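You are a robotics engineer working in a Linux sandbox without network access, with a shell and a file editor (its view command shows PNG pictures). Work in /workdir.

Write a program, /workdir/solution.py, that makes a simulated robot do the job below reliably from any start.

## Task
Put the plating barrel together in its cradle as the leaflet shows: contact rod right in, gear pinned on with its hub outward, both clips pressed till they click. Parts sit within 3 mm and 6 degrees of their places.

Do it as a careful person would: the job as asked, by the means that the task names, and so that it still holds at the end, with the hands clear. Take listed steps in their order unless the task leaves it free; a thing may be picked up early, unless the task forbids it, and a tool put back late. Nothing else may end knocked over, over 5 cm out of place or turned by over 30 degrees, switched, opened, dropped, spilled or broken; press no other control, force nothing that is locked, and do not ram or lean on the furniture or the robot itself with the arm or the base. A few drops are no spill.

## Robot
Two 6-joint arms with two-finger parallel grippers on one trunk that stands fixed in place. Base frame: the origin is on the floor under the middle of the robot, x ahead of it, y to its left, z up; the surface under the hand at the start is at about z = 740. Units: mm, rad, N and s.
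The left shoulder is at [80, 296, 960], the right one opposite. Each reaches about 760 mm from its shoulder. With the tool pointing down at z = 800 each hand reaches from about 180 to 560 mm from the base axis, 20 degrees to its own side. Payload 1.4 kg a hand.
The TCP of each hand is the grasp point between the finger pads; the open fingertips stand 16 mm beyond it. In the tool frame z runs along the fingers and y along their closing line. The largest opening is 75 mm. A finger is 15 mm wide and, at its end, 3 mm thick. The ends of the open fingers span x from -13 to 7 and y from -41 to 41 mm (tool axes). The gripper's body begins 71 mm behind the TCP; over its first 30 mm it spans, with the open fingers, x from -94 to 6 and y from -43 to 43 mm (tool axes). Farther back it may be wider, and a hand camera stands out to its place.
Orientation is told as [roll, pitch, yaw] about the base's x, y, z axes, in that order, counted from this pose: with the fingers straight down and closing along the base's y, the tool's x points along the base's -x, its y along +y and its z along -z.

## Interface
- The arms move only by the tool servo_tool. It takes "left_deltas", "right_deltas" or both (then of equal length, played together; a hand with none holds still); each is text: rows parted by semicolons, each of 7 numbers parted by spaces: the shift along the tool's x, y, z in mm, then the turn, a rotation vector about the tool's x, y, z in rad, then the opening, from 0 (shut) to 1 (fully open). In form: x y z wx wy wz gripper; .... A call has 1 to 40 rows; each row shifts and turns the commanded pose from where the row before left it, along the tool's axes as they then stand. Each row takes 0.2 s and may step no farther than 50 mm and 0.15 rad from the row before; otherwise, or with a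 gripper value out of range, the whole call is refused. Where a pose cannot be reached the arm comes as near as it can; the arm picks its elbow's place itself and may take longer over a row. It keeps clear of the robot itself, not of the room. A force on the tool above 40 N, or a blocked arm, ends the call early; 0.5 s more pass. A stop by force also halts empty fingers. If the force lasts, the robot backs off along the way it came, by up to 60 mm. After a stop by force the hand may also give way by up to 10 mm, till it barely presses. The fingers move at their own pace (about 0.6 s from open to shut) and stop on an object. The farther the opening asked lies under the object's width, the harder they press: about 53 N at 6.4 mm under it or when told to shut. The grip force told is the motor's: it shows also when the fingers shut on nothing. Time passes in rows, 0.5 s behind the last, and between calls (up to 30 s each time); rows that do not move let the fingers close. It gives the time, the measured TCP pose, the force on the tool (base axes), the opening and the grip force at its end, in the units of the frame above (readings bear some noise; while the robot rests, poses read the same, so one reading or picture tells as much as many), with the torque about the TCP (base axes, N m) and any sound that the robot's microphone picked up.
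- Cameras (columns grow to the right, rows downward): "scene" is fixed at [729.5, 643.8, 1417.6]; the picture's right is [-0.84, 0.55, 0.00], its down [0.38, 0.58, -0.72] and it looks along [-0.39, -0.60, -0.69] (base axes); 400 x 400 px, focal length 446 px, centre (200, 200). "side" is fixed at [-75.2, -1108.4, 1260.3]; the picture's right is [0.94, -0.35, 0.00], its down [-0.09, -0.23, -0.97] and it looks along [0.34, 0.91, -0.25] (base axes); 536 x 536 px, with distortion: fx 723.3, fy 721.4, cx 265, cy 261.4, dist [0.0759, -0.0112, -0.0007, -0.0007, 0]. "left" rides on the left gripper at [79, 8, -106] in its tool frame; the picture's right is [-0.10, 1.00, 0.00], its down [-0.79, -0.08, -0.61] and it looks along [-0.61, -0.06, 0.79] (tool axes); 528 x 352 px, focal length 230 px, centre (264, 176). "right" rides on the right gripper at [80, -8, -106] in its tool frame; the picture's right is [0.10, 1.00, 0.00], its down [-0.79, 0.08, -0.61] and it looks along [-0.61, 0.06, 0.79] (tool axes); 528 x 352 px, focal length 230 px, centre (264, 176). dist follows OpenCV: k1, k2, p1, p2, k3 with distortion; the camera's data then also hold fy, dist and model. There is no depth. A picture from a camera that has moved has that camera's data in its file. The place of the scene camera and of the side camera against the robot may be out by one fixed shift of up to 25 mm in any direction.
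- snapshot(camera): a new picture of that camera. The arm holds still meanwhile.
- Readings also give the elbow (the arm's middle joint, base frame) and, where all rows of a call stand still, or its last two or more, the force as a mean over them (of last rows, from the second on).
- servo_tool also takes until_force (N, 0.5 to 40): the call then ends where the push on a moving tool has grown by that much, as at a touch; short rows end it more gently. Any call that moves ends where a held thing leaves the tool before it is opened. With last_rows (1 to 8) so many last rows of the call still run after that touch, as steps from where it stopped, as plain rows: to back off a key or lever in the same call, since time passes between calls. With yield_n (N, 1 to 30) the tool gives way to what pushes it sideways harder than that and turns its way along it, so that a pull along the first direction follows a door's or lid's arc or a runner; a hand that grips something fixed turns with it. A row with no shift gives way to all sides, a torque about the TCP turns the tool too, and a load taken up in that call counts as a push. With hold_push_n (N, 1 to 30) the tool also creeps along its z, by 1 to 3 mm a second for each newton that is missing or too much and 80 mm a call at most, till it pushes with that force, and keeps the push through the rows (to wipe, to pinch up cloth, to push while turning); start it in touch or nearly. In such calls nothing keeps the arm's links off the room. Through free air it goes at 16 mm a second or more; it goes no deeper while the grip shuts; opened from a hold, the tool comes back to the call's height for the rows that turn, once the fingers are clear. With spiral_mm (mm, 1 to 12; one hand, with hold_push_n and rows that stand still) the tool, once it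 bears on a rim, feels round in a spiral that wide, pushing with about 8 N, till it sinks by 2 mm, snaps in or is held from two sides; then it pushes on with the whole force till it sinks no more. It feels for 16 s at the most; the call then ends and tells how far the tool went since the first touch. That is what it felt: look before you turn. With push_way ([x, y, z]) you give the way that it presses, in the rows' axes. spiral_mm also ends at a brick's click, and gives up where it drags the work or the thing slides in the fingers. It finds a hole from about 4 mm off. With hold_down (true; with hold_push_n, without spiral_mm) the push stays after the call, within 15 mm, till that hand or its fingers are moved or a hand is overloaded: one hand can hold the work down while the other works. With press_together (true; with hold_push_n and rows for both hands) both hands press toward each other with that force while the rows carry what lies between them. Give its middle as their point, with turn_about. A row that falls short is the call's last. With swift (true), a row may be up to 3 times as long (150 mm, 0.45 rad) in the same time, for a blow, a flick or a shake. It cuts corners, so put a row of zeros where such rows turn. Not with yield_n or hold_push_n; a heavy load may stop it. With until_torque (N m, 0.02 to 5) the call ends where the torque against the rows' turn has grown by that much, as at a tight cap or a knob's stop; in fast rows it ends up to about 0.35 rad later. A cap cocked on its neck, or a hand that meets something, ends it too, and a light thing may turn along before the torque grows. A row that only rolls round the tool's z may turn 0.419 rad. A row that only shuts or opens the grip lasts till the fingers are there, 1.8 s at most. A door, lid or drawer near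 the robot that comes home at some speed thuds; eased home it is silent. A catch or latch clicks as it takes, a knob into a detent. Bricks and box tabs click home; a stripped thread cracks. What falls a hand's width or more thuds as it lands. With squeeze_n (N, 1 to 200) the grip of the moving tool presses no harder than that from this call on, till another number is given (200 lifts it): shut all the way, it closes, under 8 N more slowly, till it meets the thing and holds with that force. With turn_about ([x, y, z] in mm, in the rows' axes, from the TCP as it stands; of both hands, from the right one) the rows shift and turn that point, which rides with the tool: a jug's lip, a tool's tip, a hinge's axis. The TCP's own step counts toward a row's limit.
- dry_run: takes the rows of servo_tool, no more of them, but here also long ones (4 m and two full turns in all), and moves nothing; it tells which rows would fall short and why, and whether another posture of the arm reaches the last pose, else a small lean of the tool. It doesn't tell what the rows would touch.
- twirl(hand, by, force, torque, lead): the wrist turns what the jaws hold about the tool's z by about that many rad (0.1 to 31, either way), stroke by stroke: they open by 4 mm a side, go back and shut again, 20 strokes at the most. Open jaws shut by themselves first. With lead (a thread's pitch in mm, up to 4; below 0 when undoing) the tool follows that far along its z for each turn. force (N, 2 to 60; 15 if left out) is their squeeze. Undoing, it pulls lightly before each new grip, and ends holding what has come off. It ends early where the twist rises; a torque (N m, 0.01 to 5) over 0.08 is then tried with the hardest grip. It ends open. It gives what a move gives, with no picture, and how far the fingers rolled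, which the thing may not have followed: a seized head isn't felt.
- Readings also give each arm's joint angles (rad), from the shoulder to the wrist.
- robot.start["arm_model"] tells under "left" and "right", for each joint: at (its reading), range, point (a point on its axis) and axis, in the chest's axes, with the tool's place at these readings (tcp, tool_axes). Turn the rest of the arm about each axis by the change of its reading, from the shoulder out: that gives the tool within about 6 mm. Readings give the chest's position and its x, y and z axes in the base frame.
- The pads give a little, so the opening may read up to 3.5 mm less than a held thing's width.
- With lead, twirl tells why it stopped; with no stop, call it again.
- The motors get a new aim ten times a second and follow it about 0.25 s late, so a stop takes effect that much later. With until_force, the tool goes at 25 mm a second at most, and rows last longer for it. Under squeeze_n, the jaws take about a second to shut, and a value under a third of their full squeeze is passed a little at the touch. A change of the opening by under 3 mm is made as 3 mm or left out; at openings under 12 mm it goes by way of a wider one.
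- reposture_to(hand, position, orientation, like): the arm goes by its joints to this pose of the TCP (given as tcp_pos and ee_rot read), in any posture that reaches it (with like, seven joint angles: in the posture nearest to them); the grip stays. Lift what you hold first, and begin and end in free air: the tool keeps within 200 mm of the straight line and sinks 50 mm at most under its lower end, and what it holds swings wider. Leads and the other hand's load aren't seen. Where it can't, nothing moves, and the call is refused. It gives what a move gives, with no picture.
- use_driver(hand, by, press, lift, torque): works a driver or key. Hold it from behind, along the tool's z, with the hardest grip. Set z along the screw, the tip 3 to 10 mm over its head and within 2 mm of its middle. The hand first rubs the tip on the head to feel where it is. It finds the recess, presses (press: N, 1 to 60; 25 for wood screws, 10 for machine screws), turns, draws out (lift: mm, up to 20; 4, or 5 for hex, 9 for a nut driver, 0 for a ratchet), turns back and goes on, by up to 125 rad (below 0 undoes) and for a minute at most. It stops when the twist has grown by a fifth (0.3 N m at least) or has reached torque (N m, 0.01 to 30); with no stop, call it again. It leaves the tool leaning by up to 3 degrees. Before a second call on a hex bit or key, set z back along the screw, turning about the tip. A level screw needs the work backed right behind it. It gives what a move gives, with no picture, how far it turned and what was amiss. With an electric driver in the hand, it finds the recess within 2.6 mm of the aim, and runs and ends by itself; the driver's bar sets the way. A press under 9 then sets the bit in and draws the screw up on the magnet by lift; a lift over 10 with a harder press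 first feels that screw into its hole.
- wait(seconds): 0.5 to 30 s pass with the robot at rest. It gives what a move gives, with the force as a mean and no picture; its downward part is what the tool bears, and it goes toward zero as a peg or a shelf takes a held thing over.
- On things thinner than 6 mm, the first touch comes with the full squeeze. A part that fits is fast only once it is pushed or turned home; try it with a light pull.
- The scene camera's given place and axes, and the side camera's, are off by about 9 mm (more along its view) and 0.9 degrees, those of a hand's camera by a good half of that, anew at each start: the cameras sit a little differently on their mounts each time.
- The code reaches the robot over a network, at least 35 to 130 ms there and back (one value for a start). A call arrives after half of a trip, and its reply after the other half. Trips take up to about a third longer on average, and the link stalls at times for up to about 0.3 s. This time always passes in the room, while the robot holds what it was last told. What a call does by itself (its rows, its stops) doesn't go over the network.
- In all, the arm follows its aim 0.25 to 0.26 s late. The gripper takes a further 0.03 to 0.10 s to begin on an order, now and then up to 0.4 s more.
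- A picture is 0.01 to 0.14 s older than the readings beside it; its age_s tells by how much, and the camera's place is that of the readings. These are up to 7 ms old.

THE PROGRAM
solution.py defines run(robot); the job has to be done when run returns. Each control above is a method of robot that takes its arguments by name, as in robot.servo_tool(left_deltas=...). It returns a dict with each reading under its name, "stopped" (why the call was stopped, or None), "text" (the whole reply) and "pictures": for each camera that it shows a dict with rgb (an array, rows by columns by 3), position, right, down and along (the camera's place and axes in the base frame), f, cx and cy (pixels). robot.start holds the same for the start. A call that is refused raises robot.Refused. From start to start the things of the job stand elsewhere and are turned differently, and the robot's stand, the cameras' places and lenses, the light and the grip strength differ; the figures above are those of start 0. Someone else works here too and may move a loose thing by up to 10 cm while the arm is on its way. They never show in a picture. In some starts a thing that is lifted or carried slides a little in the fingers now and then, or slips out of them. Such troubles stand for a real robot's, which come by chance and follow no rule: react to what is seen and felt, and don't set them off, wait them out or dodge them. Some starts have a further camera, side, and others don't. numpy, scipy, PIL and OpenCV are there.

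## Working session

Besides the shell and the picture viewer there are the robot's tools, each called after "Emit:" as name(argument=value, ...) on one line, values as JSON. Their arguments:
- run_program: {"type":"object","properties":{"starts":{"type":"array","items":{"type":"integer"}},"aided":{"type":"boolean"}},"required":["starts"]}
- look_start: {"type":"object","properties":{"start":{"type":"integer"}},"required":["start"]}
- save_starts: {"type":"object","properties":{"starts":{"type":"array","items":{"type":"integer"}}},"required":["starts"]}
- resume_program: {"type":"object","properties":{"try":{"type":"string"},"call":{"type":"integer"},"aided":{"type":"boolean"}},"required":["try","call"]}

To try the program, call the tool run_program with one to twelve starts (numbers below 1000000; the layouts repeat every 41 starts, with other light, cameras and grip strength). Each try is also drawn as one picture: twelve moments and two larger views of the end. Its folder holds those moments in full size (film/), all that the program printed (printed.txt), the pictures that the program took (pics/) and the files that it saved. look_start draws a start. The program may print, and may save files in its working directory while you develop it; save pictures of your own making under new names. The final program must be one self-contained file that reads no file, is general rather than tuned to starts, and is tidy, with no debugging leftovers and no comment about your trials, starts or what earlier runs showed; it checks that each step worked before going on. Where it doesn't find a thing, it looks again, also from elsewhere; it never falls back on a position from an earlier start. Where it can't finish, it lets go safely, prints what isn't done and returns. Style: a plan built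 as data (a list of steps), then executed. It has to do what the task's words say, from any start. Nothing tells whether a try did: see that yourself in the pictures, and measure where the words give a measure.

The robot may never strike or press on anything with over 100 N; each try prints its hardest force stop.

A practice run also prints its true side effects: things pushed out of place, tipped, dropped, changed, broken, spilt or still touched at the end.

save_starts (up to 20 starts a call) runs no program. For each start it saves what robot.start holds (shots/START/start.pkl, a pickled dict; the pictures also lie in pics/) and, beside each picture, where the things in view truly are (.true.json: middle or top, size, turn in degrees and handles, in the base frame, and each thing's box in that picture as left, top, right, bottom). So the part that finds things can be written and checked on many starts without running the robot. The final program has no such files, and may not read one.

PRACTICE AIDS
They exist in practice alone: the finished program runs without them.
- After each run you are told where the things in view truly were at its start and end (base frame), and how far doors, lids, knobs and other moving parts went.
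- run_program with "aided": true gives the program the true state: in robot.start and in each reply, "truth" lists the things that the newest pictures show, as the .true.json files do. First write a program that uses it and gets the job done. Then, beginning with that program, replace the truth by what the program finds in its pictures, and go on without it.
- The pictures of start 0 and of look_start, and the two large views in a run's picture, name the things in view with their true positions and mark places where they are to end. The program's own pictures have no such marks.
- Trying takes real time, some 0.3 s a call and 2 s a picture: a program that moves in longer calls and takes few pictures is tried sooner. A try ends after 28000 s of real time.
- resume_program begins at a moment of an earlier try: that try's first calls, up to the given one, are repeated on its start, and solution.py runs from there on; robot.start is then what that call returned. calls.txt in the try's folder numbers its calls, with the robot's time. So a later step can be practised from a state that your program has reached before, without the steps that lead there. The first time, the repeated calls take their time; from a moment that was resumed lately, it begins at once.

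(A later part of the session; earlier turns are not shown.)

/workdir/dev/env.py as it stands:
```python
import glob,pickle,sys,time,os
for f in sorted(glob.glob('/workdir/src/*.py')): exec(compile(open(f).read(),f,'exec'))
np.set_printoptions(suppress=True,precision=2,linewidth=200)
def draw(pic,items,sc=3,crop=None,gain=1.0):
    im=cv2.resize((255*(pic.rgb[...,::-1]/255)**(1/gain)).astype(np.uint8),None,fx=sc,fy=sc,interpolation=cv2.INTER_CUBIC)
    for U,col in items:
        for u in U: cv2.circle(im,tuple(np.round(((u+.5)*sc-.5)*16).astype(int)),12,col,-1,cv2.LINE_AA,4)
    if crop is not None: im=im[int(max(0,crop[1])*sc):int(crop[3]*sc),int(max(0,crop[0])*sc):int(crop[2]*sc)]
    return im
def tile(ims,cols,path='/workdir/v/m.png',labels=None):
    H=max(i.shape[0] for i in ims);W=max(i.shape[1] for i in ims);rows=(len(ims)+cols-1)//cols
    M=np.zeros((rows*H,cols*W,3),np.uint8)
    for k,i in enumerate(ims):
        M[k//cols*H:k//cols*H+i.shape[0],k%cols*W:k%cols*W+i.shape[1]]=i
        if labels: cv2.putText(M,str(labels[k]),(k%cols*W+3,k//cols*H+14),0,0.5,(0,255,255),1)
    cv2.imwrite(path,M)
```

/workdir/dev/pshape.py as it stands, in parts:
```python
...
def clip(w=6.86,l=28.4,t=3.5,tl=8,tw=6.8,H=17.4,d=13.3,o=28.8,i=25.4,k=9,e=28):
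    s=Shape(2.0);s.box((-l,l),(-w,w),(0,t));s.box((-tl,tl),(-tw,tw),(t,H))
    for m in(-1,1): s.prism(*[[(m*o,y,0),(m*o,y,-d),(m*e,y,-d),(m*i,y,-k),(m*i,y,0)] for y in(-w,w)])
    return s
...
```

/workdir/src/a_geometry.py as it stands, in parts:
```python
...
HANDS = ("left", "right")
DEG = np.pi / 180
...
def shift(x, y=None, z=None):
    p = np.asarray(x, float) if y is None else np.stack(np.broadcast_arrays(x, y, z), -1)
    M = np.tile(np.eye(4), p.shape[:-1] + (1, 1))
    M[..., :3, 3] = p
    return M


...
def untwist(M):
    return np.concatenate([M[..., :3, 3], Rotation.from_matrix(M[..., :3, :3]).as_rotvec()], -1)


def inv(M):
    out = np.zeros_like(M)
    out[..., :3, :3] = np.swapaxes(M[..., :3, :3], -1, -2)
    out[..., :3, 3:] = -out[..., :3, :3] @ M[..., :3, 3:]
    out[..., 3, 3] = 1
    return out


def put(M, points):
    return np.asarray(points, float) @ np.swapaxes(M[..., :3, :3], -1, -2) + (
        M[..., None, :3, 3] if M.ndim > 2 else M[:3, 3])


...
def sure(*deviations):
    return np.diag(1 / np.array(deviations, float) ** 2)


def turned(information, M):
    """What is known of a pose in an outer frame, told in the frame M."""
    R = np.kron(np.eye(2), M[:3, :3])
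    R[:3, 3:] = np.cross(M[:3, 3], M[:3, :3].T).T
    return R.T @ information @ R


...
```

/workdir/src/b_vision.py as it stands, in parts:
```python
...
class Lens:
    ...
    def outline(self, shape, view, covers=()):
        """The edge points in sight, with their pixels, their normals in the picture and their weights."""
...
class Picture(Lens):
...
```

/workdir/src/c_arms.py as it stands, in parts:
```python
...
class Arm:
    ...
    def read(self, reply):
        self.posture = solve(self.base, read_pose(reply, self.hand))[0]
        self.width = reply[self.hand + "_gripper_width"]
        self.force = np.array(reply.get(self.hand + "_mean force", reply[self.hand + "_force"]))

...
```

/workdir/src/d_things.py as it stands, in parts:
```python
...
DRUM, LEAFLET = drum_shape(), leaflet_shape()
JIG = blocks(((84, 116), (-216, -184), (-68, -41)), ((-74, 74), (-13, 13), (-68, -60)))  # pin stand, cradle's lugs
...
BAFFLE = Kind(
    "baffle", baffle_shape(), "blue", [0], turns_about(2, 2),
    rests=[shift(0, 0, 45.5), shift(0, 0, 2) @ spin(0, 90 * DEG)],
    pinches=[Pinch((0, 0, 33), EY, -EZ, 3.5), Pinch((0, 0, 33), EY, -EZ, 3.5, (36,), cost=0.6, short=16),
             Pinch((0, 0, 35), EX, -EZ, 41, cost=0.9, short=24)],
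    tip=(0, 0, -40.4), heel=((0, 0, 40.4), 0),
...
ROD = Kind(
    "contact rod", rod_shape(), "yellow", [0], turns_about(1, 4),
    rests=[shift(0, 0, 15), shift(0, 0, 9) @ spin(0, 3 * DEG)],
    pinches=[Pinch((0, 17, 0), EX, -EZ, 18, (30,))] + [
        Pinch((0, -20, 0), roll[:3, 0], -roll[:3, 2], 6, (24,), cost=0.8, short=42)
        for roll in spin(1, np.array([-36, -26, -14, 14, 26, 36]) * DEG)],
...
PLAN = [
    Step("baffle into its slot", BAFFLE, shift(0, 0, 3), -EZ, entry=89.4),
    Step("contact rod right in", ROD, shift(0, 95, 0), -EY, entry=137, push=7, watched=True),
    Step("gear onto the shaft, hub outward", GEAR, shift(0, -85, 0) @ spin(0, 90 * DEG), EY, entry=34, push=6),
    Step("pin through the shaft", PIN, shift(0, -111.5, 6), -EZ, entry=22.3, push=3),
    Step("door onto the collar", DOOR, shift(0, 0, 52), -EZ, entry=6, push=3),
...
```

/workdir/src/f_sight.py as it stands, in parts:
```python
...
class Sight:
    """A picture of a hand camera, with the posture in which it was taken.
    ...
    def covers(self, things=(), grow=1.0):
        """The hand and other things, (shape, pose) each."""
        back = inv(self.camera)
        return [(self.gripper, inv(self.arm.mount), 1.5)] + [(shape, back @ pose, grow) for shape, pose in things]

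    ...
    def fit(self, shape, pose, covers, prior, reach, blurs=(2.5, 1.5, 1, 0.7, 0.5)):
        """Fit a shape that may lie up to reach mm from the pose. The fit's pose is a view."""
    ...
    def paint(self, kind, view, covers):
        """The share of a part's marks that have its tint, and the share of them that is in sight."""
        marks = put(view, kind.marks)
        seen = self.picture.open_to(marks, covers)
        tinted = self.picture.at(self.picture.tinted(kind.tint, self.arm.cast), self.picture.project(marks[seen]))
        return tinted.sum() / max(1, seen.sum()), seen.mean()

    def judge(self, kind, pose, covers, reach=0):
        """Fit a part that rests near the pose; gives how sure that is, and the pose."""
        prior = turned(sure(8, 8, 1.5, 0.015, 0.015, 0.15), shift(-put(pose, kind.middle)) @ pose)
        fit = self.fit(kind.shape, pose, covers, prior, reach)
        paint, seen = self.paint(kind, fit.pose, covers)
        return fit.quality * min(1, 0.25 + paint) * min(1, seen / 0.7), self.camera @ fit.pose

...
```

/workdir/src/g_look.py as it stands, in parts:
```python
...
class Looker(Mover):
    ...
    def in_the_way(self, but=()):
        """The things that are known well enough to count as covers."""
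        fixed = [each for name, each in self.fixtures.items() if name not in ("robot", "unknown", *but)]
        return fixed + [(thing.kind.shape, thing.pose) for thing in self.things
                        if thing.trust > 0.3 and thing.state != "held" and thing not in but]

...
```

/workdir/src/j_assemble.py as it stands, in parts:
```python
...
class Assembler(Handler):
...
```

Emit:
run_program(starts=[8,35,2], aided=true)

```text
start 8: the program ran to its end; ended at 483 s after 214 calls; force stops 0; side effects: none; picture: runs/012_start8/film.png
truly, at the start (base frame, mm): baffle plate middle [325.0, 180.0, 785.0], turned -90.0 degrees; contact rod middle [545.0, 223.0, 755.0], turned 90.0 degrees; drive gear middle [333.0, -32.0, 749.0], turned -11.0 degrees; lock pin middle [520.0, -61.0, 746.0], turned -168.0 degrees; barrel door middle [441.0, 247.0, 753.0], turned -52.0 degrees; door clip middle [291.0, -123.0, 755.0], turned 12.0 degrees; door clip middle [426.0, -236.0, 755.0], turned -84.0 degrees; barrel drum middle [445.0, 37.0, 814.0], turned -90.0 degrees
truly, at the end (base frame, mm): baffle plate middle [446.0, 50.0, 812.0], turned -85.0 degrees; contact rod middle [545.0, 223.0, 755.0], turned 90.0 degrees; drive gear middle [333.0, -32.0, 749.0], turned -11.0 degrees; lock pin middle [520.0, -61.0, 746.0], turned -168.0 degrees; barrel door middle [441.0, 247.0, 753.0], turned -52.0 degrees; door clip middle [291.0, -123.0, 755.0], turned 12.0 degrees; door clip middle [426.0, -236.0, 755.0], turned -84.0 degrees
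contact rod right in: the contact rod is not where it was
contact rod right in: the contact rod is not where it was
contact rod right in: the contact rod is not where it was
contact rod right in: the contact rod is not where it was
contact rod right in: the contact rod is not where it was
contact rod right in: the contact rod is not where it was
contact rod right in: the contact rod is not where it was
contact rod right in: the contact rod is not where it was
gave up on the contact rod
Not done: contact rod right in; gear onto the shaft, hub outward; pin through the shaft; door onto the collar; clip at the gear's end; clip at the rod's end
t 483 cpu 108

start 35: the program ran to its end; ended at 461 s after 272 calls; force stops 0; side effects: none; picture: runs/012_start35/film.png
truly, at the start (base frame, mm): baffle plate middle [325.0, 130.0, 785.0], turned -90.0 degrees; contact rod middle [545.0, 174.0, 755.0], turned 90.0 degrees; drive gear middle [307.0, -205.0, 749.0], turned 152.0 degrees; lock pin middle [543.0, -46.0, 746.0], turned 122.0 degrees; barrel door middle [293.0, 27.0, 753.0], turned -85.0 degrees; door clip middle [405.0, -195.0, 755.0], turned -139.0 degrees; door clip middle [486.0, -255.0, 755.0], turned -94.0 degrees; barrel drum middle [445.0, -13.0, 814.0], turned -90.0 degrees
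truly, at the end (base frame, mm): baffle plate middle [446.0, -1.0, 812.0], turned -96.0 degrees; contact rod middle [545.0, 174.0, 755.0], turned 90.0 degrees; drive gear middle [307.0, -205.0, 749.0], turned 152.0 degrees; lock pin middle [543.0, -46.0, 746.0], turned 122.0 degrees; barrel door middle [293.0, 27.0, 753.0], turned -85.0 degrees; door clip middle [405.0, -195.0, 755.0], turned -139.0 degrees; door clip middle [486.0, -255.0, 755.0], turned -94.0 degrees
contact rod right in: the contact rod is not where it was
contact rod right in: the contact rod is not where it was
contact rod right in: the contact rod is not where it was
contact rod right in: the contact rod is not where it was
contact rod right in: the fingers missed the contact rod
contact rod right in: the contact rod is not where it was
contact rod right in: the contact rod is not where it was
contact rod right in: the contact rod is not where it was
gave up on the contact rod
Not done: contact rod right in; gear onto the shaft, hub outward; pin through the shaft; door onto the collar; clip at the gear's end; clip at the rod's end
t 461 cpu 65

start 2: the program ran to its end; ended at 161 s after 54 calls; force stops 0; side effects: barrel baffle is still touched; picture: runs/012_start2/film.png
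truly, at the start (base frame, mm): baffle plate middle [325.0, 130.0, 785.0], turned -90.0 degrees; contact rod middle [545.0, 174.0, 755.0], turned 90.0 degrees; drive gear middle [295.0, -168.0, 749.0], turned 33.0 degrees; lock pin middle [381.0, -192.0, 746.0], turned 85.0 degrees; barrel door middle [294.0, -33.0, 753.0], turned 99.0 degrees; door clip middle [447.0, -178.0, 755.0], turned -149.0 degrees; door clip middle [450.0, -304.0, 755.0], turned -67.0 degrees; barrel drum middle [445.0, -13.0, 814.0], turned -90.0 degrees
truly, at the end (base frame, mm): baffle plate middle [326.0, 134.0, 821.0], turned 64.0 degrees; contact rod middle [545.0, 174.0, 755.0], turned 90.0 degrees; drive gear middle [295.0, -168.0, 749.0], turned 33.0 degrees; lock pin middle [381.0, -192.0, 746.0], turned 85.0 degrees; barrel door middle [294.0, -33.0, 753.0], turned 99.0 degrees; door clip middle [447.0, -178.0, 755.0], turned -149.0 degrees; door clip middle [450.0, -304.0, 755.0], turned -67.0 degrees; barrel drum middle [445.0, -13.0, 814.0], turned -90.0 degrees; barrel leaflet middle [696.0, 67.0, 873.0], turned -89.0 degrees
baffle into its slot: no free way for the right arm
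baffle into its slot: no free way for the right arm
baffle into its slot: no free way for the right arm
baffle into its slot: no free way for the right arm
baffle into its slot: no free way for the right arm
baffle into its slot: no free way for the right arm
baffle into its slot: no free way for the right arm
baffle into its slot: no free way for the right arm
gave up on the baffle
no free way for the right arm
no free way for the right arm
Not done: baffle into its slot; contact rod right in; gear onto the shaft, hub outward; pin through the shaft; door onto the collar; clip at the gear's end; clip at the rod's end
t 161 cpu 24
```

```bash
cd /workdir; for s in 8 35 2; do echo == $s; cat runs/012_start$s/trace.txt; done
```

```text
== 8
 53  174s survey cpu 32 drum [435.8 47.0 808.0] leaflet 0.50 [165 -110] q [0.57 0.57 0.61 0.52 0.52 0.59 0.64 0.64 0.63 0.62 0.64 0.56 0.48 0.70] cast ['[0.02 0.17]', '[0.02 0.13]']
 53  174s    baffle 0.72 [-121 129 -23] [ 0.4 -0.4 -0.1]
 53  174s    contact rod 0.37 [101 171 -53] [ 1.9 -3.1  0.2]
 53  174s    gear 0.73 [-115 -83 -59] [-3.7  0.1 -0.1]
 53  174s    pin 0.45 [74 -111 -62] [-1.7 -0.6  0. ]
 53  174s    door 0.58 [-4 196 -54] [ 1.7 -0.9  0.7]
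 53  174s    clip 0.56 [-157 -174 -54] [-4.   0.2 -0.6]
 53  174s    clip 0.28 [-22 -287 -52] [-4.7 -0.6  0.6]
 55  180s locate baffle 0.63 [-120 130 -24] [ 1.2  1.2 -0.8]
 55  180s choose left direct merit 2.2 width 4 lean 24 spot cpu 36
 57  186s  pregrasp q 0.52 [-0.6 -0.7 -0.0][-0.3 -0.1 0.7] [ 1.8  1.8 -0.8]
 63  193s  lower -0.1 miss [0.2 0.0 0.1] F [0 0 1]
 64  194s  grip 0 -> 3.1
 66  196s  held 0.63 tip [0.6 -0.4 0.1] turn [0.3 0.6 0.6] w 3.1
 68  200s  held 0.66 tip [-9.1 -0.3 5.2] turn [0.2 -3.9 -0.1] w 3.1
 68  200s  drum 0.54/258  mouth [-0.1 -0.8 0.6] [-0.0 -0.2 0.0]
 74  206s  held 0.67 tip [-1.1 -0.0 0.4] turn [0.0 -0.6 -0.1] w 3.1
 74  206s  drum 0.58/285  mouth [0.6 1.4 0.2] [-0.1 -0.1 0.1]
 81  214s  slide 91:91.2[-3.7 3.1]F-0 89:90.3[-1.9 0.3]F-1 87:88.8[-0.8 -0.7]F2 85:87.1[-1.2 -0.8]F2 83:85.1[-1.7 -0.2]F5 79:84.1[-1.7 0.2]F13
 86  218s  held 0.65 tip [-1.5 0.0 0.5] turn [-0.0 -0.8 0.1] w 3.1
 86  218s  drum 0.58/288  mouth [0.8 1.2 0.2] [-0.1 -0.1 0.2]
 88  226s  drum 0.53/149  mouth [-1.3 1.5 -0.8] [-0.1 0.0 0.4]
 91  239s  drum 0.58/276  mouth [-0.0 -0.1 -1.0] [0.0 0.1 0.1]
 92  249s  watch 0.63/87[-0.2 -0.9 0.2] 0.49/93[-0.9 -0.2 0.5] tip [-13.7 1.2 2.3] turn [0.1 4.8 0.2]
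104  262s  slide 91:91.9[-0.8 0.8]F1 89:91.2[0.6 -0.3]F1 87:89.2[0.4 -0.2]F0 85:87.0[0.5 -0.0]F1 83:85.4[0.4 -0.7]F2 79:81.8[0.0 -0.3]F1 75:77.6[1.1 0.3]F2 71:75.2[1.2 0.5]F4 67:73.8[3.5 0.9]F9
141  301s  slide 91:93.1[-0.8 0.5]F1 89:90.6[-0.6 0.5]F1 87:88.1[1.0 0.2]F1 85:85.4[0.7 0.2]F0 83:84.1[0.6 0.1]F0 79:80.7[2.1 -0.3]F1 75:76.4[1.3 1.6]F1 71:72.4[1.5 1.3]F1 67:68.7[1.7 1.7]F3 .. 3:4.1[1.5 1.7]F3 1:2.0[1.7 2.0]F1 -1:0.8[1.7 2.3]F2 -3:-1.1[1.6 2.0]F5 -4:-1.5[1.5 2.0]F9
143  304s  grip 10 -> 9.9
146  308s  drum 0.55/282  mouth [0.6 -0.0 -0.2] [0.0 -0.1 -0.2]
146  308s inspect 5.7 q 0.70 [-0.1 -0.1 5.7] [0.6 -0.2 0.3] [([1.0, 0.0, 4.0], -47.0, 90)]
146  308s press
148  315s  drum 0.61/231  mouth [1.0 0.7 -0.1] [-0.3 0.2 0.0]
160  328s  slide 10:9.0[-0.3 0.3]F0 8:7.2[-0.2 0.4]F1 6:5.1[0.1 -0.3]F2 4:3.8[0.5 -0.3]F2 2:2.1[0.7 0.1]F1 -0:0.1[0.8 -0.5]F2 -2:-1.0[0.8 -0.3]F11 -4:-1.4[0.8 -0.3]F12 -5:-1.4[0.7 -0.3]F11
163  334s  drum 0.60/278  mouth [2.3 1.7 0.4] [-0.2 -0.2 0.1]
163  334s inspect -0.7 q 0.61 [-0.6 -0.7 -0.7] [0.6 0.2 -0.2] [([1.0, 0.0, 4.0], -85.0, 90)]
165  340s locate contact rod 0.42 [102 171 -54] [ 3.1 -2.4 -0.8]
165  340s choose left direct merit 2.2 width 18 lean 30 spot cpu 46
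167  352s TROUBLE Trouble('the contact rod is not where it was')
171  361s locate contact rod 0.39 [101 168 -55] [ 1.9 -5.3 -1.7]
171  361s choose left direct merit 2.2 width 18 lean 30 spot cpu 54
173  368s TROUBLE Trouble('the contact rod is not where it was')
181  389s locate contact rod 0.42 [101 173 -54] [ 2.5 -1.2 -1.2]
181  389s choose left direct merit 2.2 width 18 lean 30 spot cpu 69
183  397s TROUBLE Trouble('the contact rod is not where it was')
187  406s locate contact rod 0.42 [100 171 -53] [ 1.1 -3.1 -0.5]
187  406s choose left direct merit 2.2 width 18 lean 30 spot cpu 77
189  412s TROUBLE Trouble('the contact rod is not where it was')
193  420s locate contact rod 0.41 [101 171 -53] [ 2.2 -2.3 -0.4]
193  420s choose left direct merit 2.2 width 18 lean 30 spot cpu 84
195  427s TROUBLE Trouble('the contact rod is not where it was')
199  436s locate contact rod 0.43 [100 174 -54] [ 1.3  0.1 -1.2]
199  436s choose left direct merit 2.2 width 18 lean 30 spot cpu 92
201  444s TROUBLE Trouble('the contact rod is not where it was')
205  453s locate contact rod 0.45 [101 174 -53] [ 1.9 -0.  -0.5]
205  453s choose left direct merit 2.2 width 18 lean 30 spot cpu 101
207  462s TROUBLE Trouble('the contact rod is not where it was')
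211  470s locate contact rod 0.45 [100 171 -54] [ 1.1 -2.5 -0.7]
211  470s choose left direct merit 2.2 width 18 lean 30 spot cpu 108
213  476s TROUBLE Trouble('the contact rod is not where it was')
== 35
 41  119s survey cpu 19 drum [448.6 -1.2 808.0] leaflet 0.66 [165 35] q [0.63 0.81 0.71 0.70 0.67 0.69 0.66 0.59 0.58 0.74 0.51 0.73 0.71 0.61] cast ['[0.02 0.13]', '[0.08 0.17]']
 41  119s    baffle 0.60 [-122 127 -24] [-0.9 -1.9 -0.5]
 41  119s    contact rod 0.40 [100 174 -54] [ 1.6 -0.6 -0.7]
 41  119s    gear 0.65 [-139 -208 -59] [-2.6 -1.8  0.1]
 41  119s    pin 0.39 [98 -46 -62] [-0.2 -0.9  0.2]
 41  119s    door 0.43 [-154 25 -56] [-2.1 -0.7 -1. ]
 41  119s    clip 0.37 [-41 -194 -53] [-2.4  1.  -0.2]
 41  119s    clip 0.42 [41 -255 -53] [-2.6 -0.4  0.3]
 45  139s locate baffle 0.43 [-119 131 -22] [1.8 1.9 0.6]
 45  139s choose left direct merit 2.2 width 4 lean 24 spot cpu 23
 47  145s  pregrasp q 0.53 [-0.0 0.6 -0.1][0.0 -0.1 1.0] [1.8 2.5 0.5]
 54  153s  lower 0.1 miss [-0.2 0.6 -0.1] F [-1 1 2]
 55  154s  grip 0 -> 3.0
 57  156s  held 0.53 tip [0.2 0.1 0.4] turn [-0.2 -0.0 -0.7] w 3.0
 59  160s  held 0.62 tip [0.0 -0.0 0.2] turn [-0.0 0.1 0.2] w 3.0
 59  160s  drum 0.61/245  mouth [-0.0 0.0 -0.1] [-0.1 -0.2 -0.1]
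 65  165s  held 0.61 tip [-0.0 -0.0 0.3] turn [-0.0 0.1 -0.1] w 3.0
 65  165s  drum 0.60/252  mouth [-0.7 0.2 -0.8] [0.2 -0.2 -0.0]
 74  175s  slide 91:89.9[-0.3 1.1]F2 89:89.5[0.6 1.0]F3 87:89.0[0.2 0.6]F6 85:89.0[0.5 0.6]F6
 80  180s  held 0.60 tip [-0.0 -0.0 0.3] turn [-0.0 0.1 -0.0] w 3.0
 80  180s  drum 0.61/253  mouth [0.7 1.1 -1.1] [0.2 -0.1 0.1]
 82  188s  drum 0.51/237  mouth [-0.4 1.4 -0.7] [0.2 -0.1 0.2]
 84  192s  drum 0.57/169  mouth [-1.1 1.5 -0.3] [-0.1 0.1 0.3]
 85  199s  watch 0.75/101[-0.7 -0.6 0.4] 0.72/95[0.1 -1.0 0.2] tip [-0.3 0.0 0.8] turn [-0.3 -0.4 -0.8]
 94  208s  slide 91:92.8[-1.9 1.3]F2 89:89.4[-1.9 2.0]F-1 87:89.1[-2.0 2.0]F3 85:88.5[-2.1 2.1]F10 83:88.3[-2.4 1.4]F12
108  222s  slide 91:90.3[-1.1 1.4]F1 89:90.0[-1.3 0.9]F3 87:89.7[-1.0 0.6]F6 85:89.5[-0.7 1.2]F7
122  237s  slide 91:90.3[-1.4 1.2]F1 89:89.5[-1.1 1.2]F5 87:89.1[-0.9 1.4]F9 85:88.7[-1.3 1.3]F8 83:88.3[-1.5 0.9]F12
136  251s  slide 91:89.6[-3.2 2.7]F2 89:89.4[-3.2 2.8]F8 87:88.7[-3.3 2.4]F6 85:88.4[-3.0 2.9]F10 83:88.5[-2.7 2.7]F12
145  260s  slide 91:92.5[-1.0 1.2]F1 89:89.4[-1.1 1.7]F6 87:89.0[-1.2 1.7]F8 85:88.5[-0.8 1.6]F9 83:88.3[-0.8 1.7]F12
159  274s  slide 91:93.7[-0.1 -0.6]F2 89:89.5[0.3 0.2]F6 87:89.1[0.1 -0.1]F7 85:88.9[0.6 0.4]F9
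173  289s  slide 91:91.7[-0.8 0.8]F1 89:90.3[0.2 -0.2]F1 87:89.3[0.3 -0.4]F4 85:89.2[2.7 -0.6]F7
211  326s  slide 91:92.5[-1.8 1.1]F1 89:86.1[-1.3 0.1]F0 87:85.8[-0.3 -0.5]F2 85:83.4[-0.6 -1.0]F2 83:79.2[-2.1 0.1]F2 79:76.7[-1.5 0.5]F3 75:74.7[-1.3 1.0]F1 71:71.6[-1.4 0.4]F2 67:68.0[-1.2 0.7]F1 .. 3:1.5[-0.9 0.7]F1 1:0.3[-0.8 0.9]F5 -1:-0.0[-1.0 0.4]F8 -3:-0.3[-1.3 0.3]F12 -4:-0.6[-0.7 0.7]F10
213  329s  grip 10 -> 10.0
216  333s  drum 0.53/292  mouth [1.5 0.8 -0.2] [-0.1 -0.1 0.4]
216  333s inspect 0.5 q 0.58 [-0.1 -0.6 0.5] [0.3 0.3 0.2] [([1.0, -1.0, 4.0], -96.0, 90)]
218  340s locate contact rod 0.39 [101 172 -54] [ 2.6 -2.7 -0.6]
218  340s choose left direct merit 2.3 width 18 lean 31 spot cpu 30
221  352s TROUBLE Trouble('the contact rod is not where it was')
225  361s locate contact rod 0.44 [100 173 -52] [ 1.9 -2.   0.8]
225  361s choose left direct merit 2.6 width 18 lean 30 spot cpu 36
227  367s TROUBLE Trouble('the contact rod is not where it was')
231  375s locate contact rod 0.46 [101 174 -52] [ 2.4 -0.8  1. ]
231  375s choose left direct merit 2.7 width 18 lean 30 spot cpu 39
233  379s TROUBLE Trouble('the contact rod is not where it was')
237  388s locate contact rod 0.43 [102 174 -53] [ 3.  -0.9 -0.3]
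237  388s choose left direct merit 2.3 width 18 lean 31 spot cpu 46
239  394s TROUBLE Trouble('the contact rod is not where it was')
243  402s locate contact rod 0.44 [101 175 -52] [2.7 0.5 1.3]
243  402s choose left direct merit 2.6 width 18 lean 29 spot cpu 52
245  409s  pregrasp q 0.45 [0.5 5.0 -0.4][0.1 0.1 -0.5] [2.7 5.5 0.9]
252  416s  lower 1.0 miss [0.2 0.2 -1.0] F [-5 -0 1]
253  417s  grip 0 -> 27.5
254  418s  grip 34 -> 33.5
254  418s TROUBLE Trouble('the fingers missed the contact rod')
257  423s locate contact rod 0.46 [101 170 -54] [ 2.  -4.5 -0.6]
257  423s choose left direct merit 2.3 width 18 lean 30 spot cpu 55
259  428s TROUBLE Trouble('the contact rod is not where it was')
263  435s locate contact rod 0.37 [101 174 -53] [ 2.5 -0.6 -0.1]
263  435s choose left direct merit 2.7 width 18 lean 29 spot cpu 60
265  442s TROUBLE Trouble('the contact rod is not where it was')
269  450s locate contact rod 0.45 [101 172 -54] [ 2.7 -2.5 -1.1]
269  450s choose left direct merit 2.3 width 18 lean 29 spot cpu 64
271  454s TROUBLE Trouble('the contact rod is not where it was')
== 2
 38  120s survey cpu 17 drum [438.1 -8.2 808.0] leaflet 0.62 [153 65] q [0.62 0.69 0.61 0.67 0.64 0.64 0.54 0.55 0.58 0.63 0.54 0.58 0.52 0.63] cast ['[0.05 0.14]', '[0.07 0.14]']
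 38  120s    baffle 0.68 [-121 130 -23] [1.5 2.1 0.2]
 38  120s    contact rod 0.36 [100 157 -53] [  2.6 -18.9  -0. ]
 38  120s    gear 0.56 [-150 -171 -59] [-3.4 -0.1  0.2]
 38  120s    pin 0.51 [-65 -192 -62] [-4.6  1.1  0.5]
 38  120s    door 0.36 [-151 -35 -55] [-0.6  0.9 -0.4]
 38  120s    clip 0.50 [1 -179 -53] [-4.  -1.1 -0.2]
 38  120s    clip 0.39 [4 -305 -52] [-6.7 -0.6  0.9]
 41  134s locate baffle 0.82 [-122 129 -22] [0.9 1.6 0.7]
 41  134s choose right direct merit 2.2 width 4 lean 24 spot cpu 21
 44  150s  pregrasp q 0.40 [6.9 -1.8 -0.1][-0.2 -0.1 3.1] [-6.   3.5  0.6]
 51  158s  lower -0.1 miss [-0.4 -0.4 0.1] F [-1 0 1]
 52  159s  grip 0 -> 3.2
 54  161s  held 0.54 tip [-18.6 1.5 15.1] turn [-1.5 -23.1 -0.5] w 3.1
 54  161s TROUBLE Trouble('no free way for the right arm')
 54  161s TROUBLE Trouble('no free way for the right arm')
 54  161s TROUBLE Trouble('no free way for the right arm')
 54  161s TROUBLE Trouble('no free way for the right arm')
 54  161s TROUBLE Trouble('no free way for the right arm')
 54  161s TROUBLE Trouble('no free way for the right arm')
 54  161s TROUBLE Trouble('no free way for the right arm')
 54  161s TROUBLE Trouble('no free way for the right arm')
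 54  161s TROUBLE Trouble('no free way for the right arm')
 54  161s TROUBLE Trouble('no free way for the right arm')
```

View /workdir/runs/012_start8/film.png

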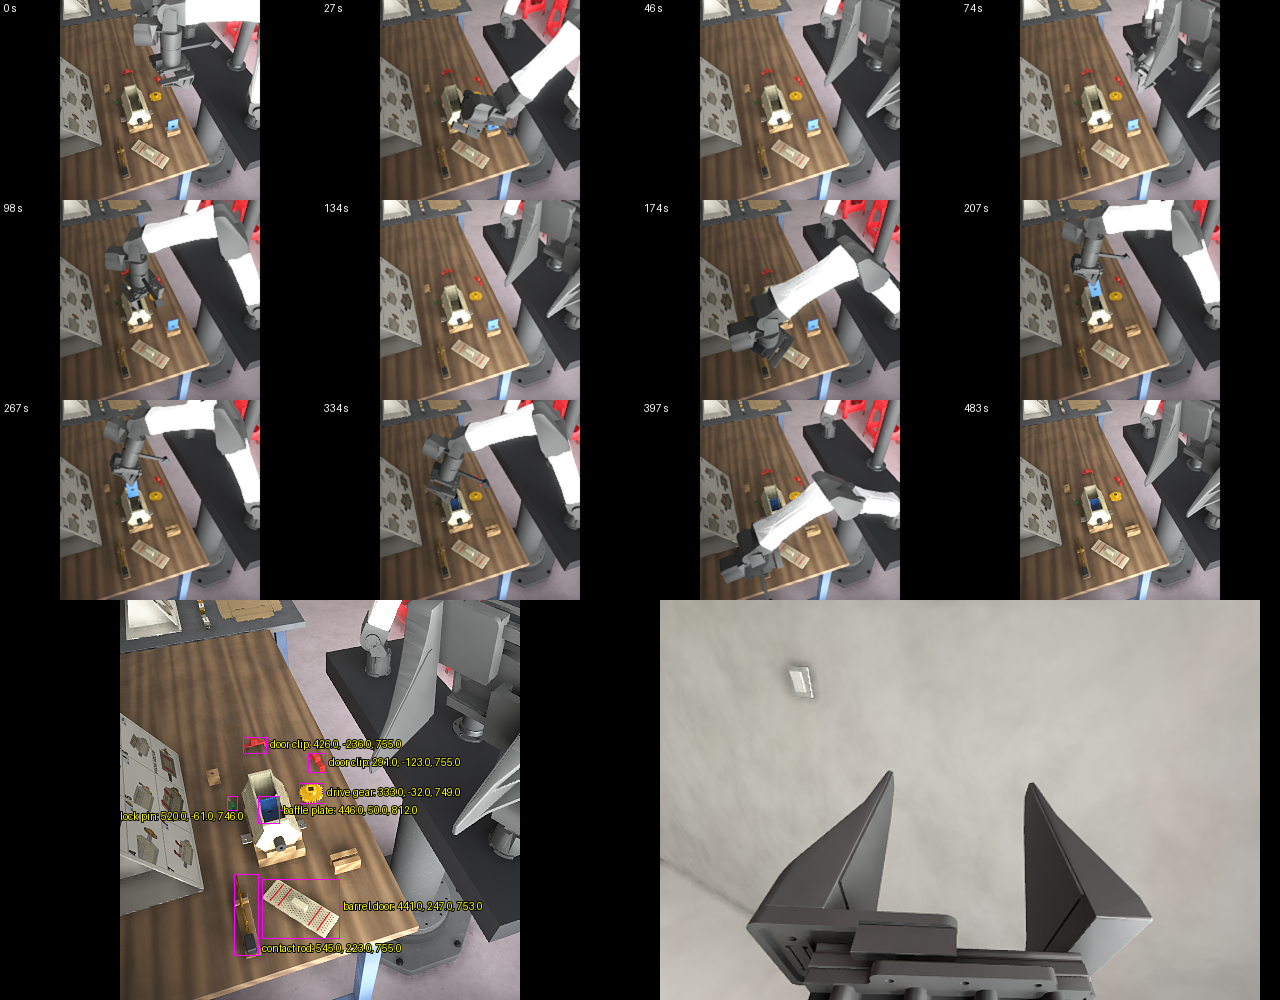

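```bash
cd /workdir; cat > dev/ov.py <<'E'
# usage: ov.py rundir  idx [idx...]   (log indexes of pictures, or tag:NAME[:from[:count]])
import sys;exec(open('/workdir/dev/env.py').read())
def load(d):
    d=d if '/' in d else '/workdir/runs/'+d
    return pickle.load(open(d+'/log.pkl','rb'))
COL=dict(locate=(0,255,0),pregrasp=(0,255,0),held=(0,255,0),drum=(255,0,255),door=(255,255,0),watch=(0,255,0),inspect=(0,255,0))
if __name__=='__main__':
    L=load(sys.argv[1]);snaps={n['pic']:n for n in L['notes'] if n.get('tag')=='snap'};ids=[];sc=None;size=None;raw=False;cols=None
    for a in sys.argv[2:]:
        if a.startswith('tag:'):
            p=a.split(':');x=sorted({n['pic'] for n in L['notes'] if n.get('tag')==p[1]});f=int(p[2]) if len(p)>2 else 0;ids+=[i for i in x if i>=f][:int(p[3]) if len(p)>3 else 99]
        elif a.startswith('w'): size=int(a[1:])
        elif a.startswith('c'): cols=int(a[1:])
        elif a=='raw': raw=True
        else: ids.append(max(i for i in snaps if i<=int(a)))
    ims=[];lab=[];cols=cols or (2 if len(ids)<=4 else 3)
    for i in ids:
        pic=Picture(L['log'][i][2]['pictures'][snaps[i]['hand']]);N=[n for n in L['notes'] if n.get('pic')==i and 'px' in n]
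        items=[] if raw else [(n['px'],COL.get(n['tag'],(0,255,0))) for n in N];crop=None;W=528
        if size and N:
            main=[n for n in N if n['tag']!='drum'] or N;c=(main[-1]['px'].min(0)+main[-1]['px'].max(0))/2 if len(main[-1]['px']) else np.array([264,176]);W=size
            x0=int(np.clip(c[0]-size/2,0,528-size));h=min(352,int(size*.8));y0=int(np.clip(c[1]-h/2,0,352-h));crop=(x0,y0,x0+size,y0+h)
        ims.append(draw(pic,items,1500/cols/W,crop,1.3));lab.append('%d %s '%(i,snaps[i]['hand'])+' '.join('%s %.2f'%(n['tag'],n['q']) for n in N))
    tile(ims,cols,labels=lab)
E
export OMP_NUM_THREADS=1; python dev/ov.py 012_start8 56 65 67 73 87 90
```

```text
(no output)
```

View /workdir/v/m.png

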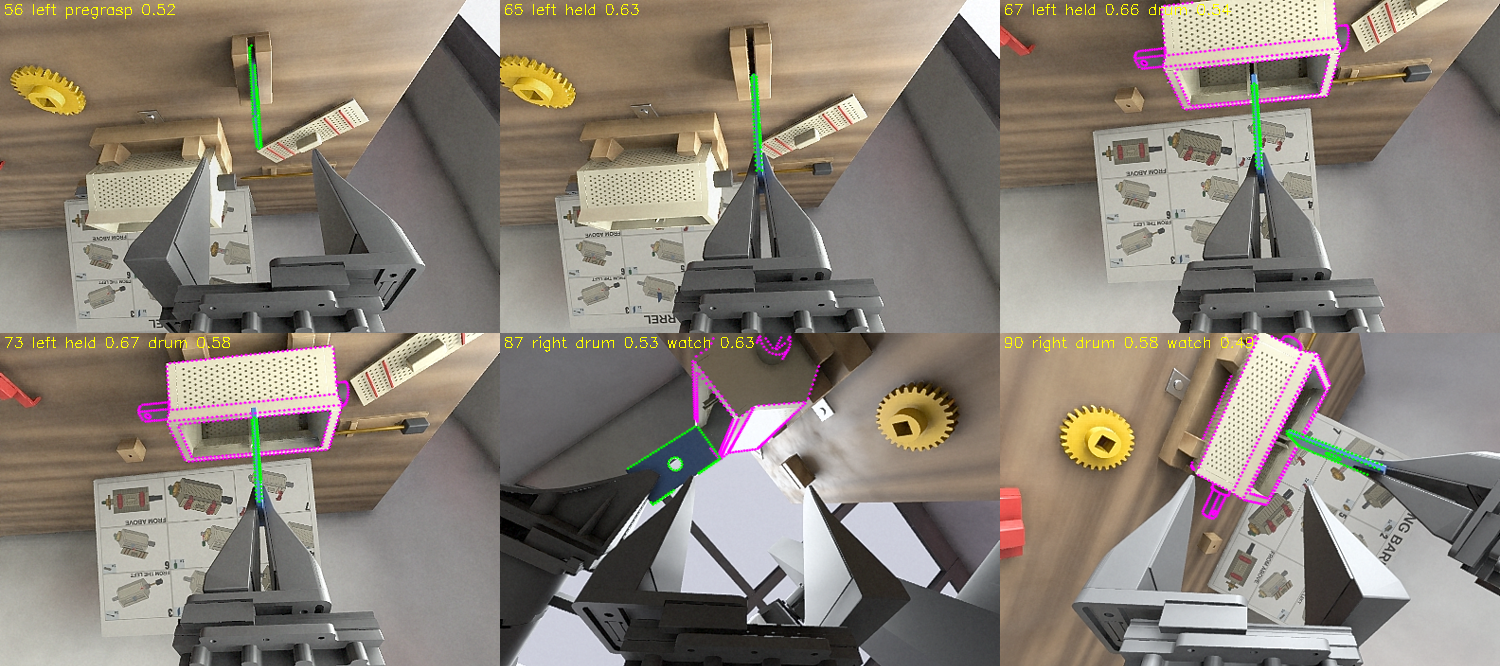

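```bash
cd /workdir; export OMP_NUM_THREADS=1; python dev/ov.py 012_start8 145 162 164 166 172 182 
```

```text
(no output)
```

View /workdir/v/m.png

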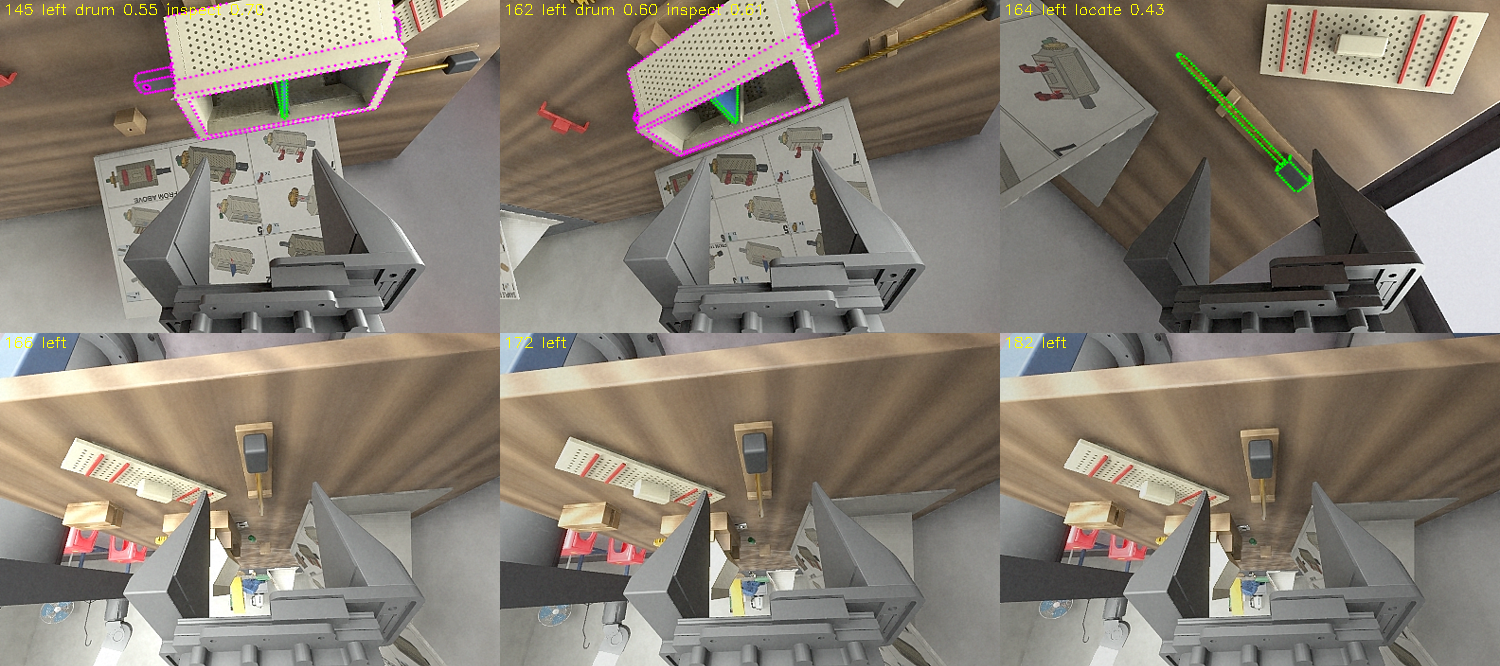

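```bash
cd /workdir; cat > dev/rp.py <<'E'
# replay: rebuilds the assembler's state at a logged picture
exec(open('/workdir/dev/env.py').read())
_L={}
def load(d):
    if d not in _L: _L[d]=pickle.load(open((d if '/' in d else '/workdir/runs/'+d)+'/log.pkl','rb'))
    return _L[d]
class Dummy:
    def __init__(s,start): s.start=start
def state(d,i):
    L=load(d);snaps={n['pic']:n for n in L['notes'] if n.get('tag')=='snap'};i=max(k for k in snaps if k<=i);n=snaps[i]
    A=Assembler(Dummy(L['start']));A.drum=n['drum'];A.fixtures.pop('unknown')
    for h in HANDS:
        m=[x for k,x in snaps.items() if x['hand']==h];m=([x for x in m if x['pic']>=i] or m[-1:])[0] if h!=n['hand'] else n
        a=A.arms[h];a.errors,a.mount,a.cast=m['errors'],m['mount'],m['cast'];a.read(L['log'][i][2]);a.told=a.posture;a.opening=a.width
    for t,(k,p,tr,st) in zip(A.things,n['things']): t.pose,t.trust,t.state=p,tr,st
    sh={'drum':DRUM,'jig':JIG,'leaflet':LEAFLET,'baffle holder':BAFFLE.holder,'contact rod holder':ROD.holder}
    for k,v in n['fixtures'].items():
        if k in sh: A.fixtures[k]=(sh[k],v)
    a=A.arms[n['hand']]
    if n['held'] is not None: a.held=n['held'];a.thing=[t for t in A.things if t.state=='held'][0]
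    for st,t in zip(PLAN,A.things):
        if t.state=='placed': A.done[st]=t
    return A,Sight(a,L['log'][i][2]['pictures'][n['hand']])
def v(x,n=1): return '['+' '.join('%.*f'%(n,a) for a in x)+']'
def dd(A,B): x=untwist(inv(A)@B);return v(x[:3])+v(x[3:]/DEG)
def outl(g,shape,pose,covers=()): return g.picture.outline(shape,inv(g.camera)@pose,covers)[1]
def around(U,size,ratio=.8):
    c=(U.min(0)+U.max(0))/2;x0=int(np.clip(c[0]-size/2,0,528-size));h=min(352,int(size*ratio));y0=int(np.clip(c[1]-h/2,0,352-h));return (x0,y0,x0+size,y0+h)
E
cat > /tmp/a.py <<'E'
exec(open('/workdir/dev/rp.py').read())
ims=[]
for d,i in [('012_start8',166),('012_start8',172),('012_start8',182),('012_start35',220),('012_start35',226),('012_start35',244)]:
    A,g=state(d,i);t=A.things[1];cov=g.covers(A.in_the_way([t]))
    m,p=g.judge(ROD,t.pose,cov,6)
    prior = turned(sure(8, 8, 1.5, 0.015, 0.015, 0.15), shift(-put(t.pose, ROD.middle)) @ t.pose)
    f=g.fit(ROD.shape,t.pose,cov,prior,6)
    print(d,i,'%.2f'%m,dd(t.pose,p),'q %.2f amt %.0f'%(f.quality,f.amount),g.paint(ROD,f.pose,cov))
    U=outl(g,ROD.shape,p,cov);ims.append(draw(g.picture,[(outl(g,ROD.shape,t.pose,cov),(0,0,255)),(U,(0,255,0))],4,around(U,125,1.1)))
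tile(ims,3)
E
export OMP_NUM_THREADS=1; python /tmp/a.py
```

```text
Traceback (most recent call last):
  File "/tmp/a.py", line 4, in <module>
    A,g=state(d,i);t=A.things[1];cov=g.covers(A.in_the_way([t]))
        ~~~~~^^^^^
  File "<string>", line 14, in state
  File "/workdir/src/c_arms.py", line 62, in read
    self.posture = solve(self.base, read_pose(reply, self.hand))[0]
                                    ~~~~~~~~~^^^^^^^^^^^^^^^^^^
  File "/workdir/src/a_geometry.py", line 174, in read_pose
    return frame(Rotation.from_euler("xyz", reply[hand + "_ee_rot"]).as_matrix(), reply[hand + "_tcp_pos"]) @ DOWN
                                            ~~~~~^^^^^^^^^^^^^^^^^^
KeyError: 'left_ee_rot'
```

View /workdir/v/m.png

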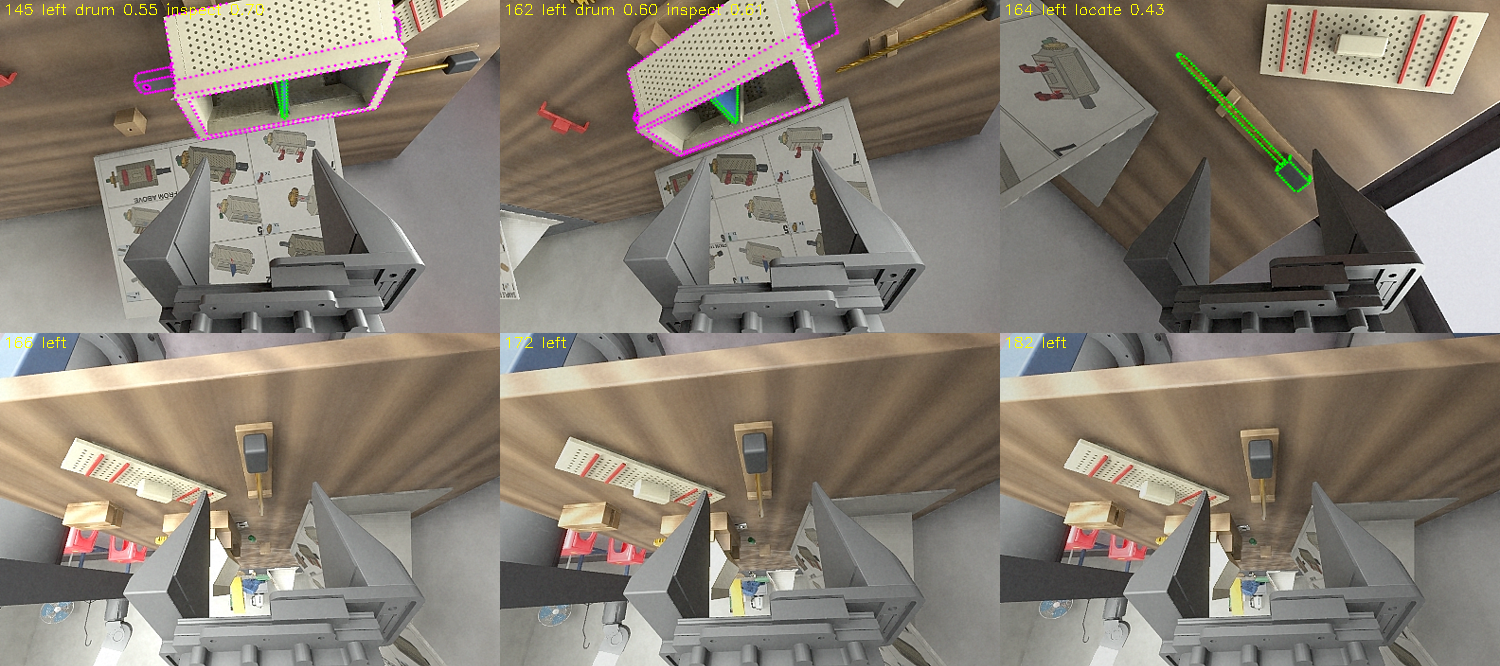

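```bash
cd /workdir; sed -i "s/a.read(L\['log'\]\[i\]\[2\])/a.read([r for _,_,r in L['log'][:i+1] if 'left_ee_rot' in r][-1])/" dev/rp.py; export OMP_NUM_THREADS=1; python /tmp/a.py
```

```text
012_start8 166 0.21 [-1.1 5.5 2.2][0.5 0.1 -0.2] q 0.43 amt 95 (np.float64(0.23333333333333334), np.float64(1.0))
012_start8 172 0.24 [-0.3 7.8 2.1][1.1 -0.1 -0.1] q 0.37 amt 93 (np.float64(0.4), np.float64(1.0))
012_start8 182 0.18 [-0.2 4.9 2.5][0.8 0.0 -0.2] q 0.38 amt 89 (np.float64(0.23333333333333334), np.float64(1.0))
012_start35 220 0.21 [-0.2 1.4 3.3][0.5 -0.2 -0.1] q 0.40 amt 118 (np.float64(0.26666666666666666), np.float64(1.0))
012_start35 226 0.25 [0.9 2.1 1.9][0.0 0.0 -0.6] q 0.45 amt 103 (np.float64(0.3), np.float64(1.0))
012_start35 244 0.31 [0.5 5.0 -0.4][0.1 0.1 -0.5] q 0.45 amt 106 (np.float64(0.43333333333333335), np.float64(1.0))
```

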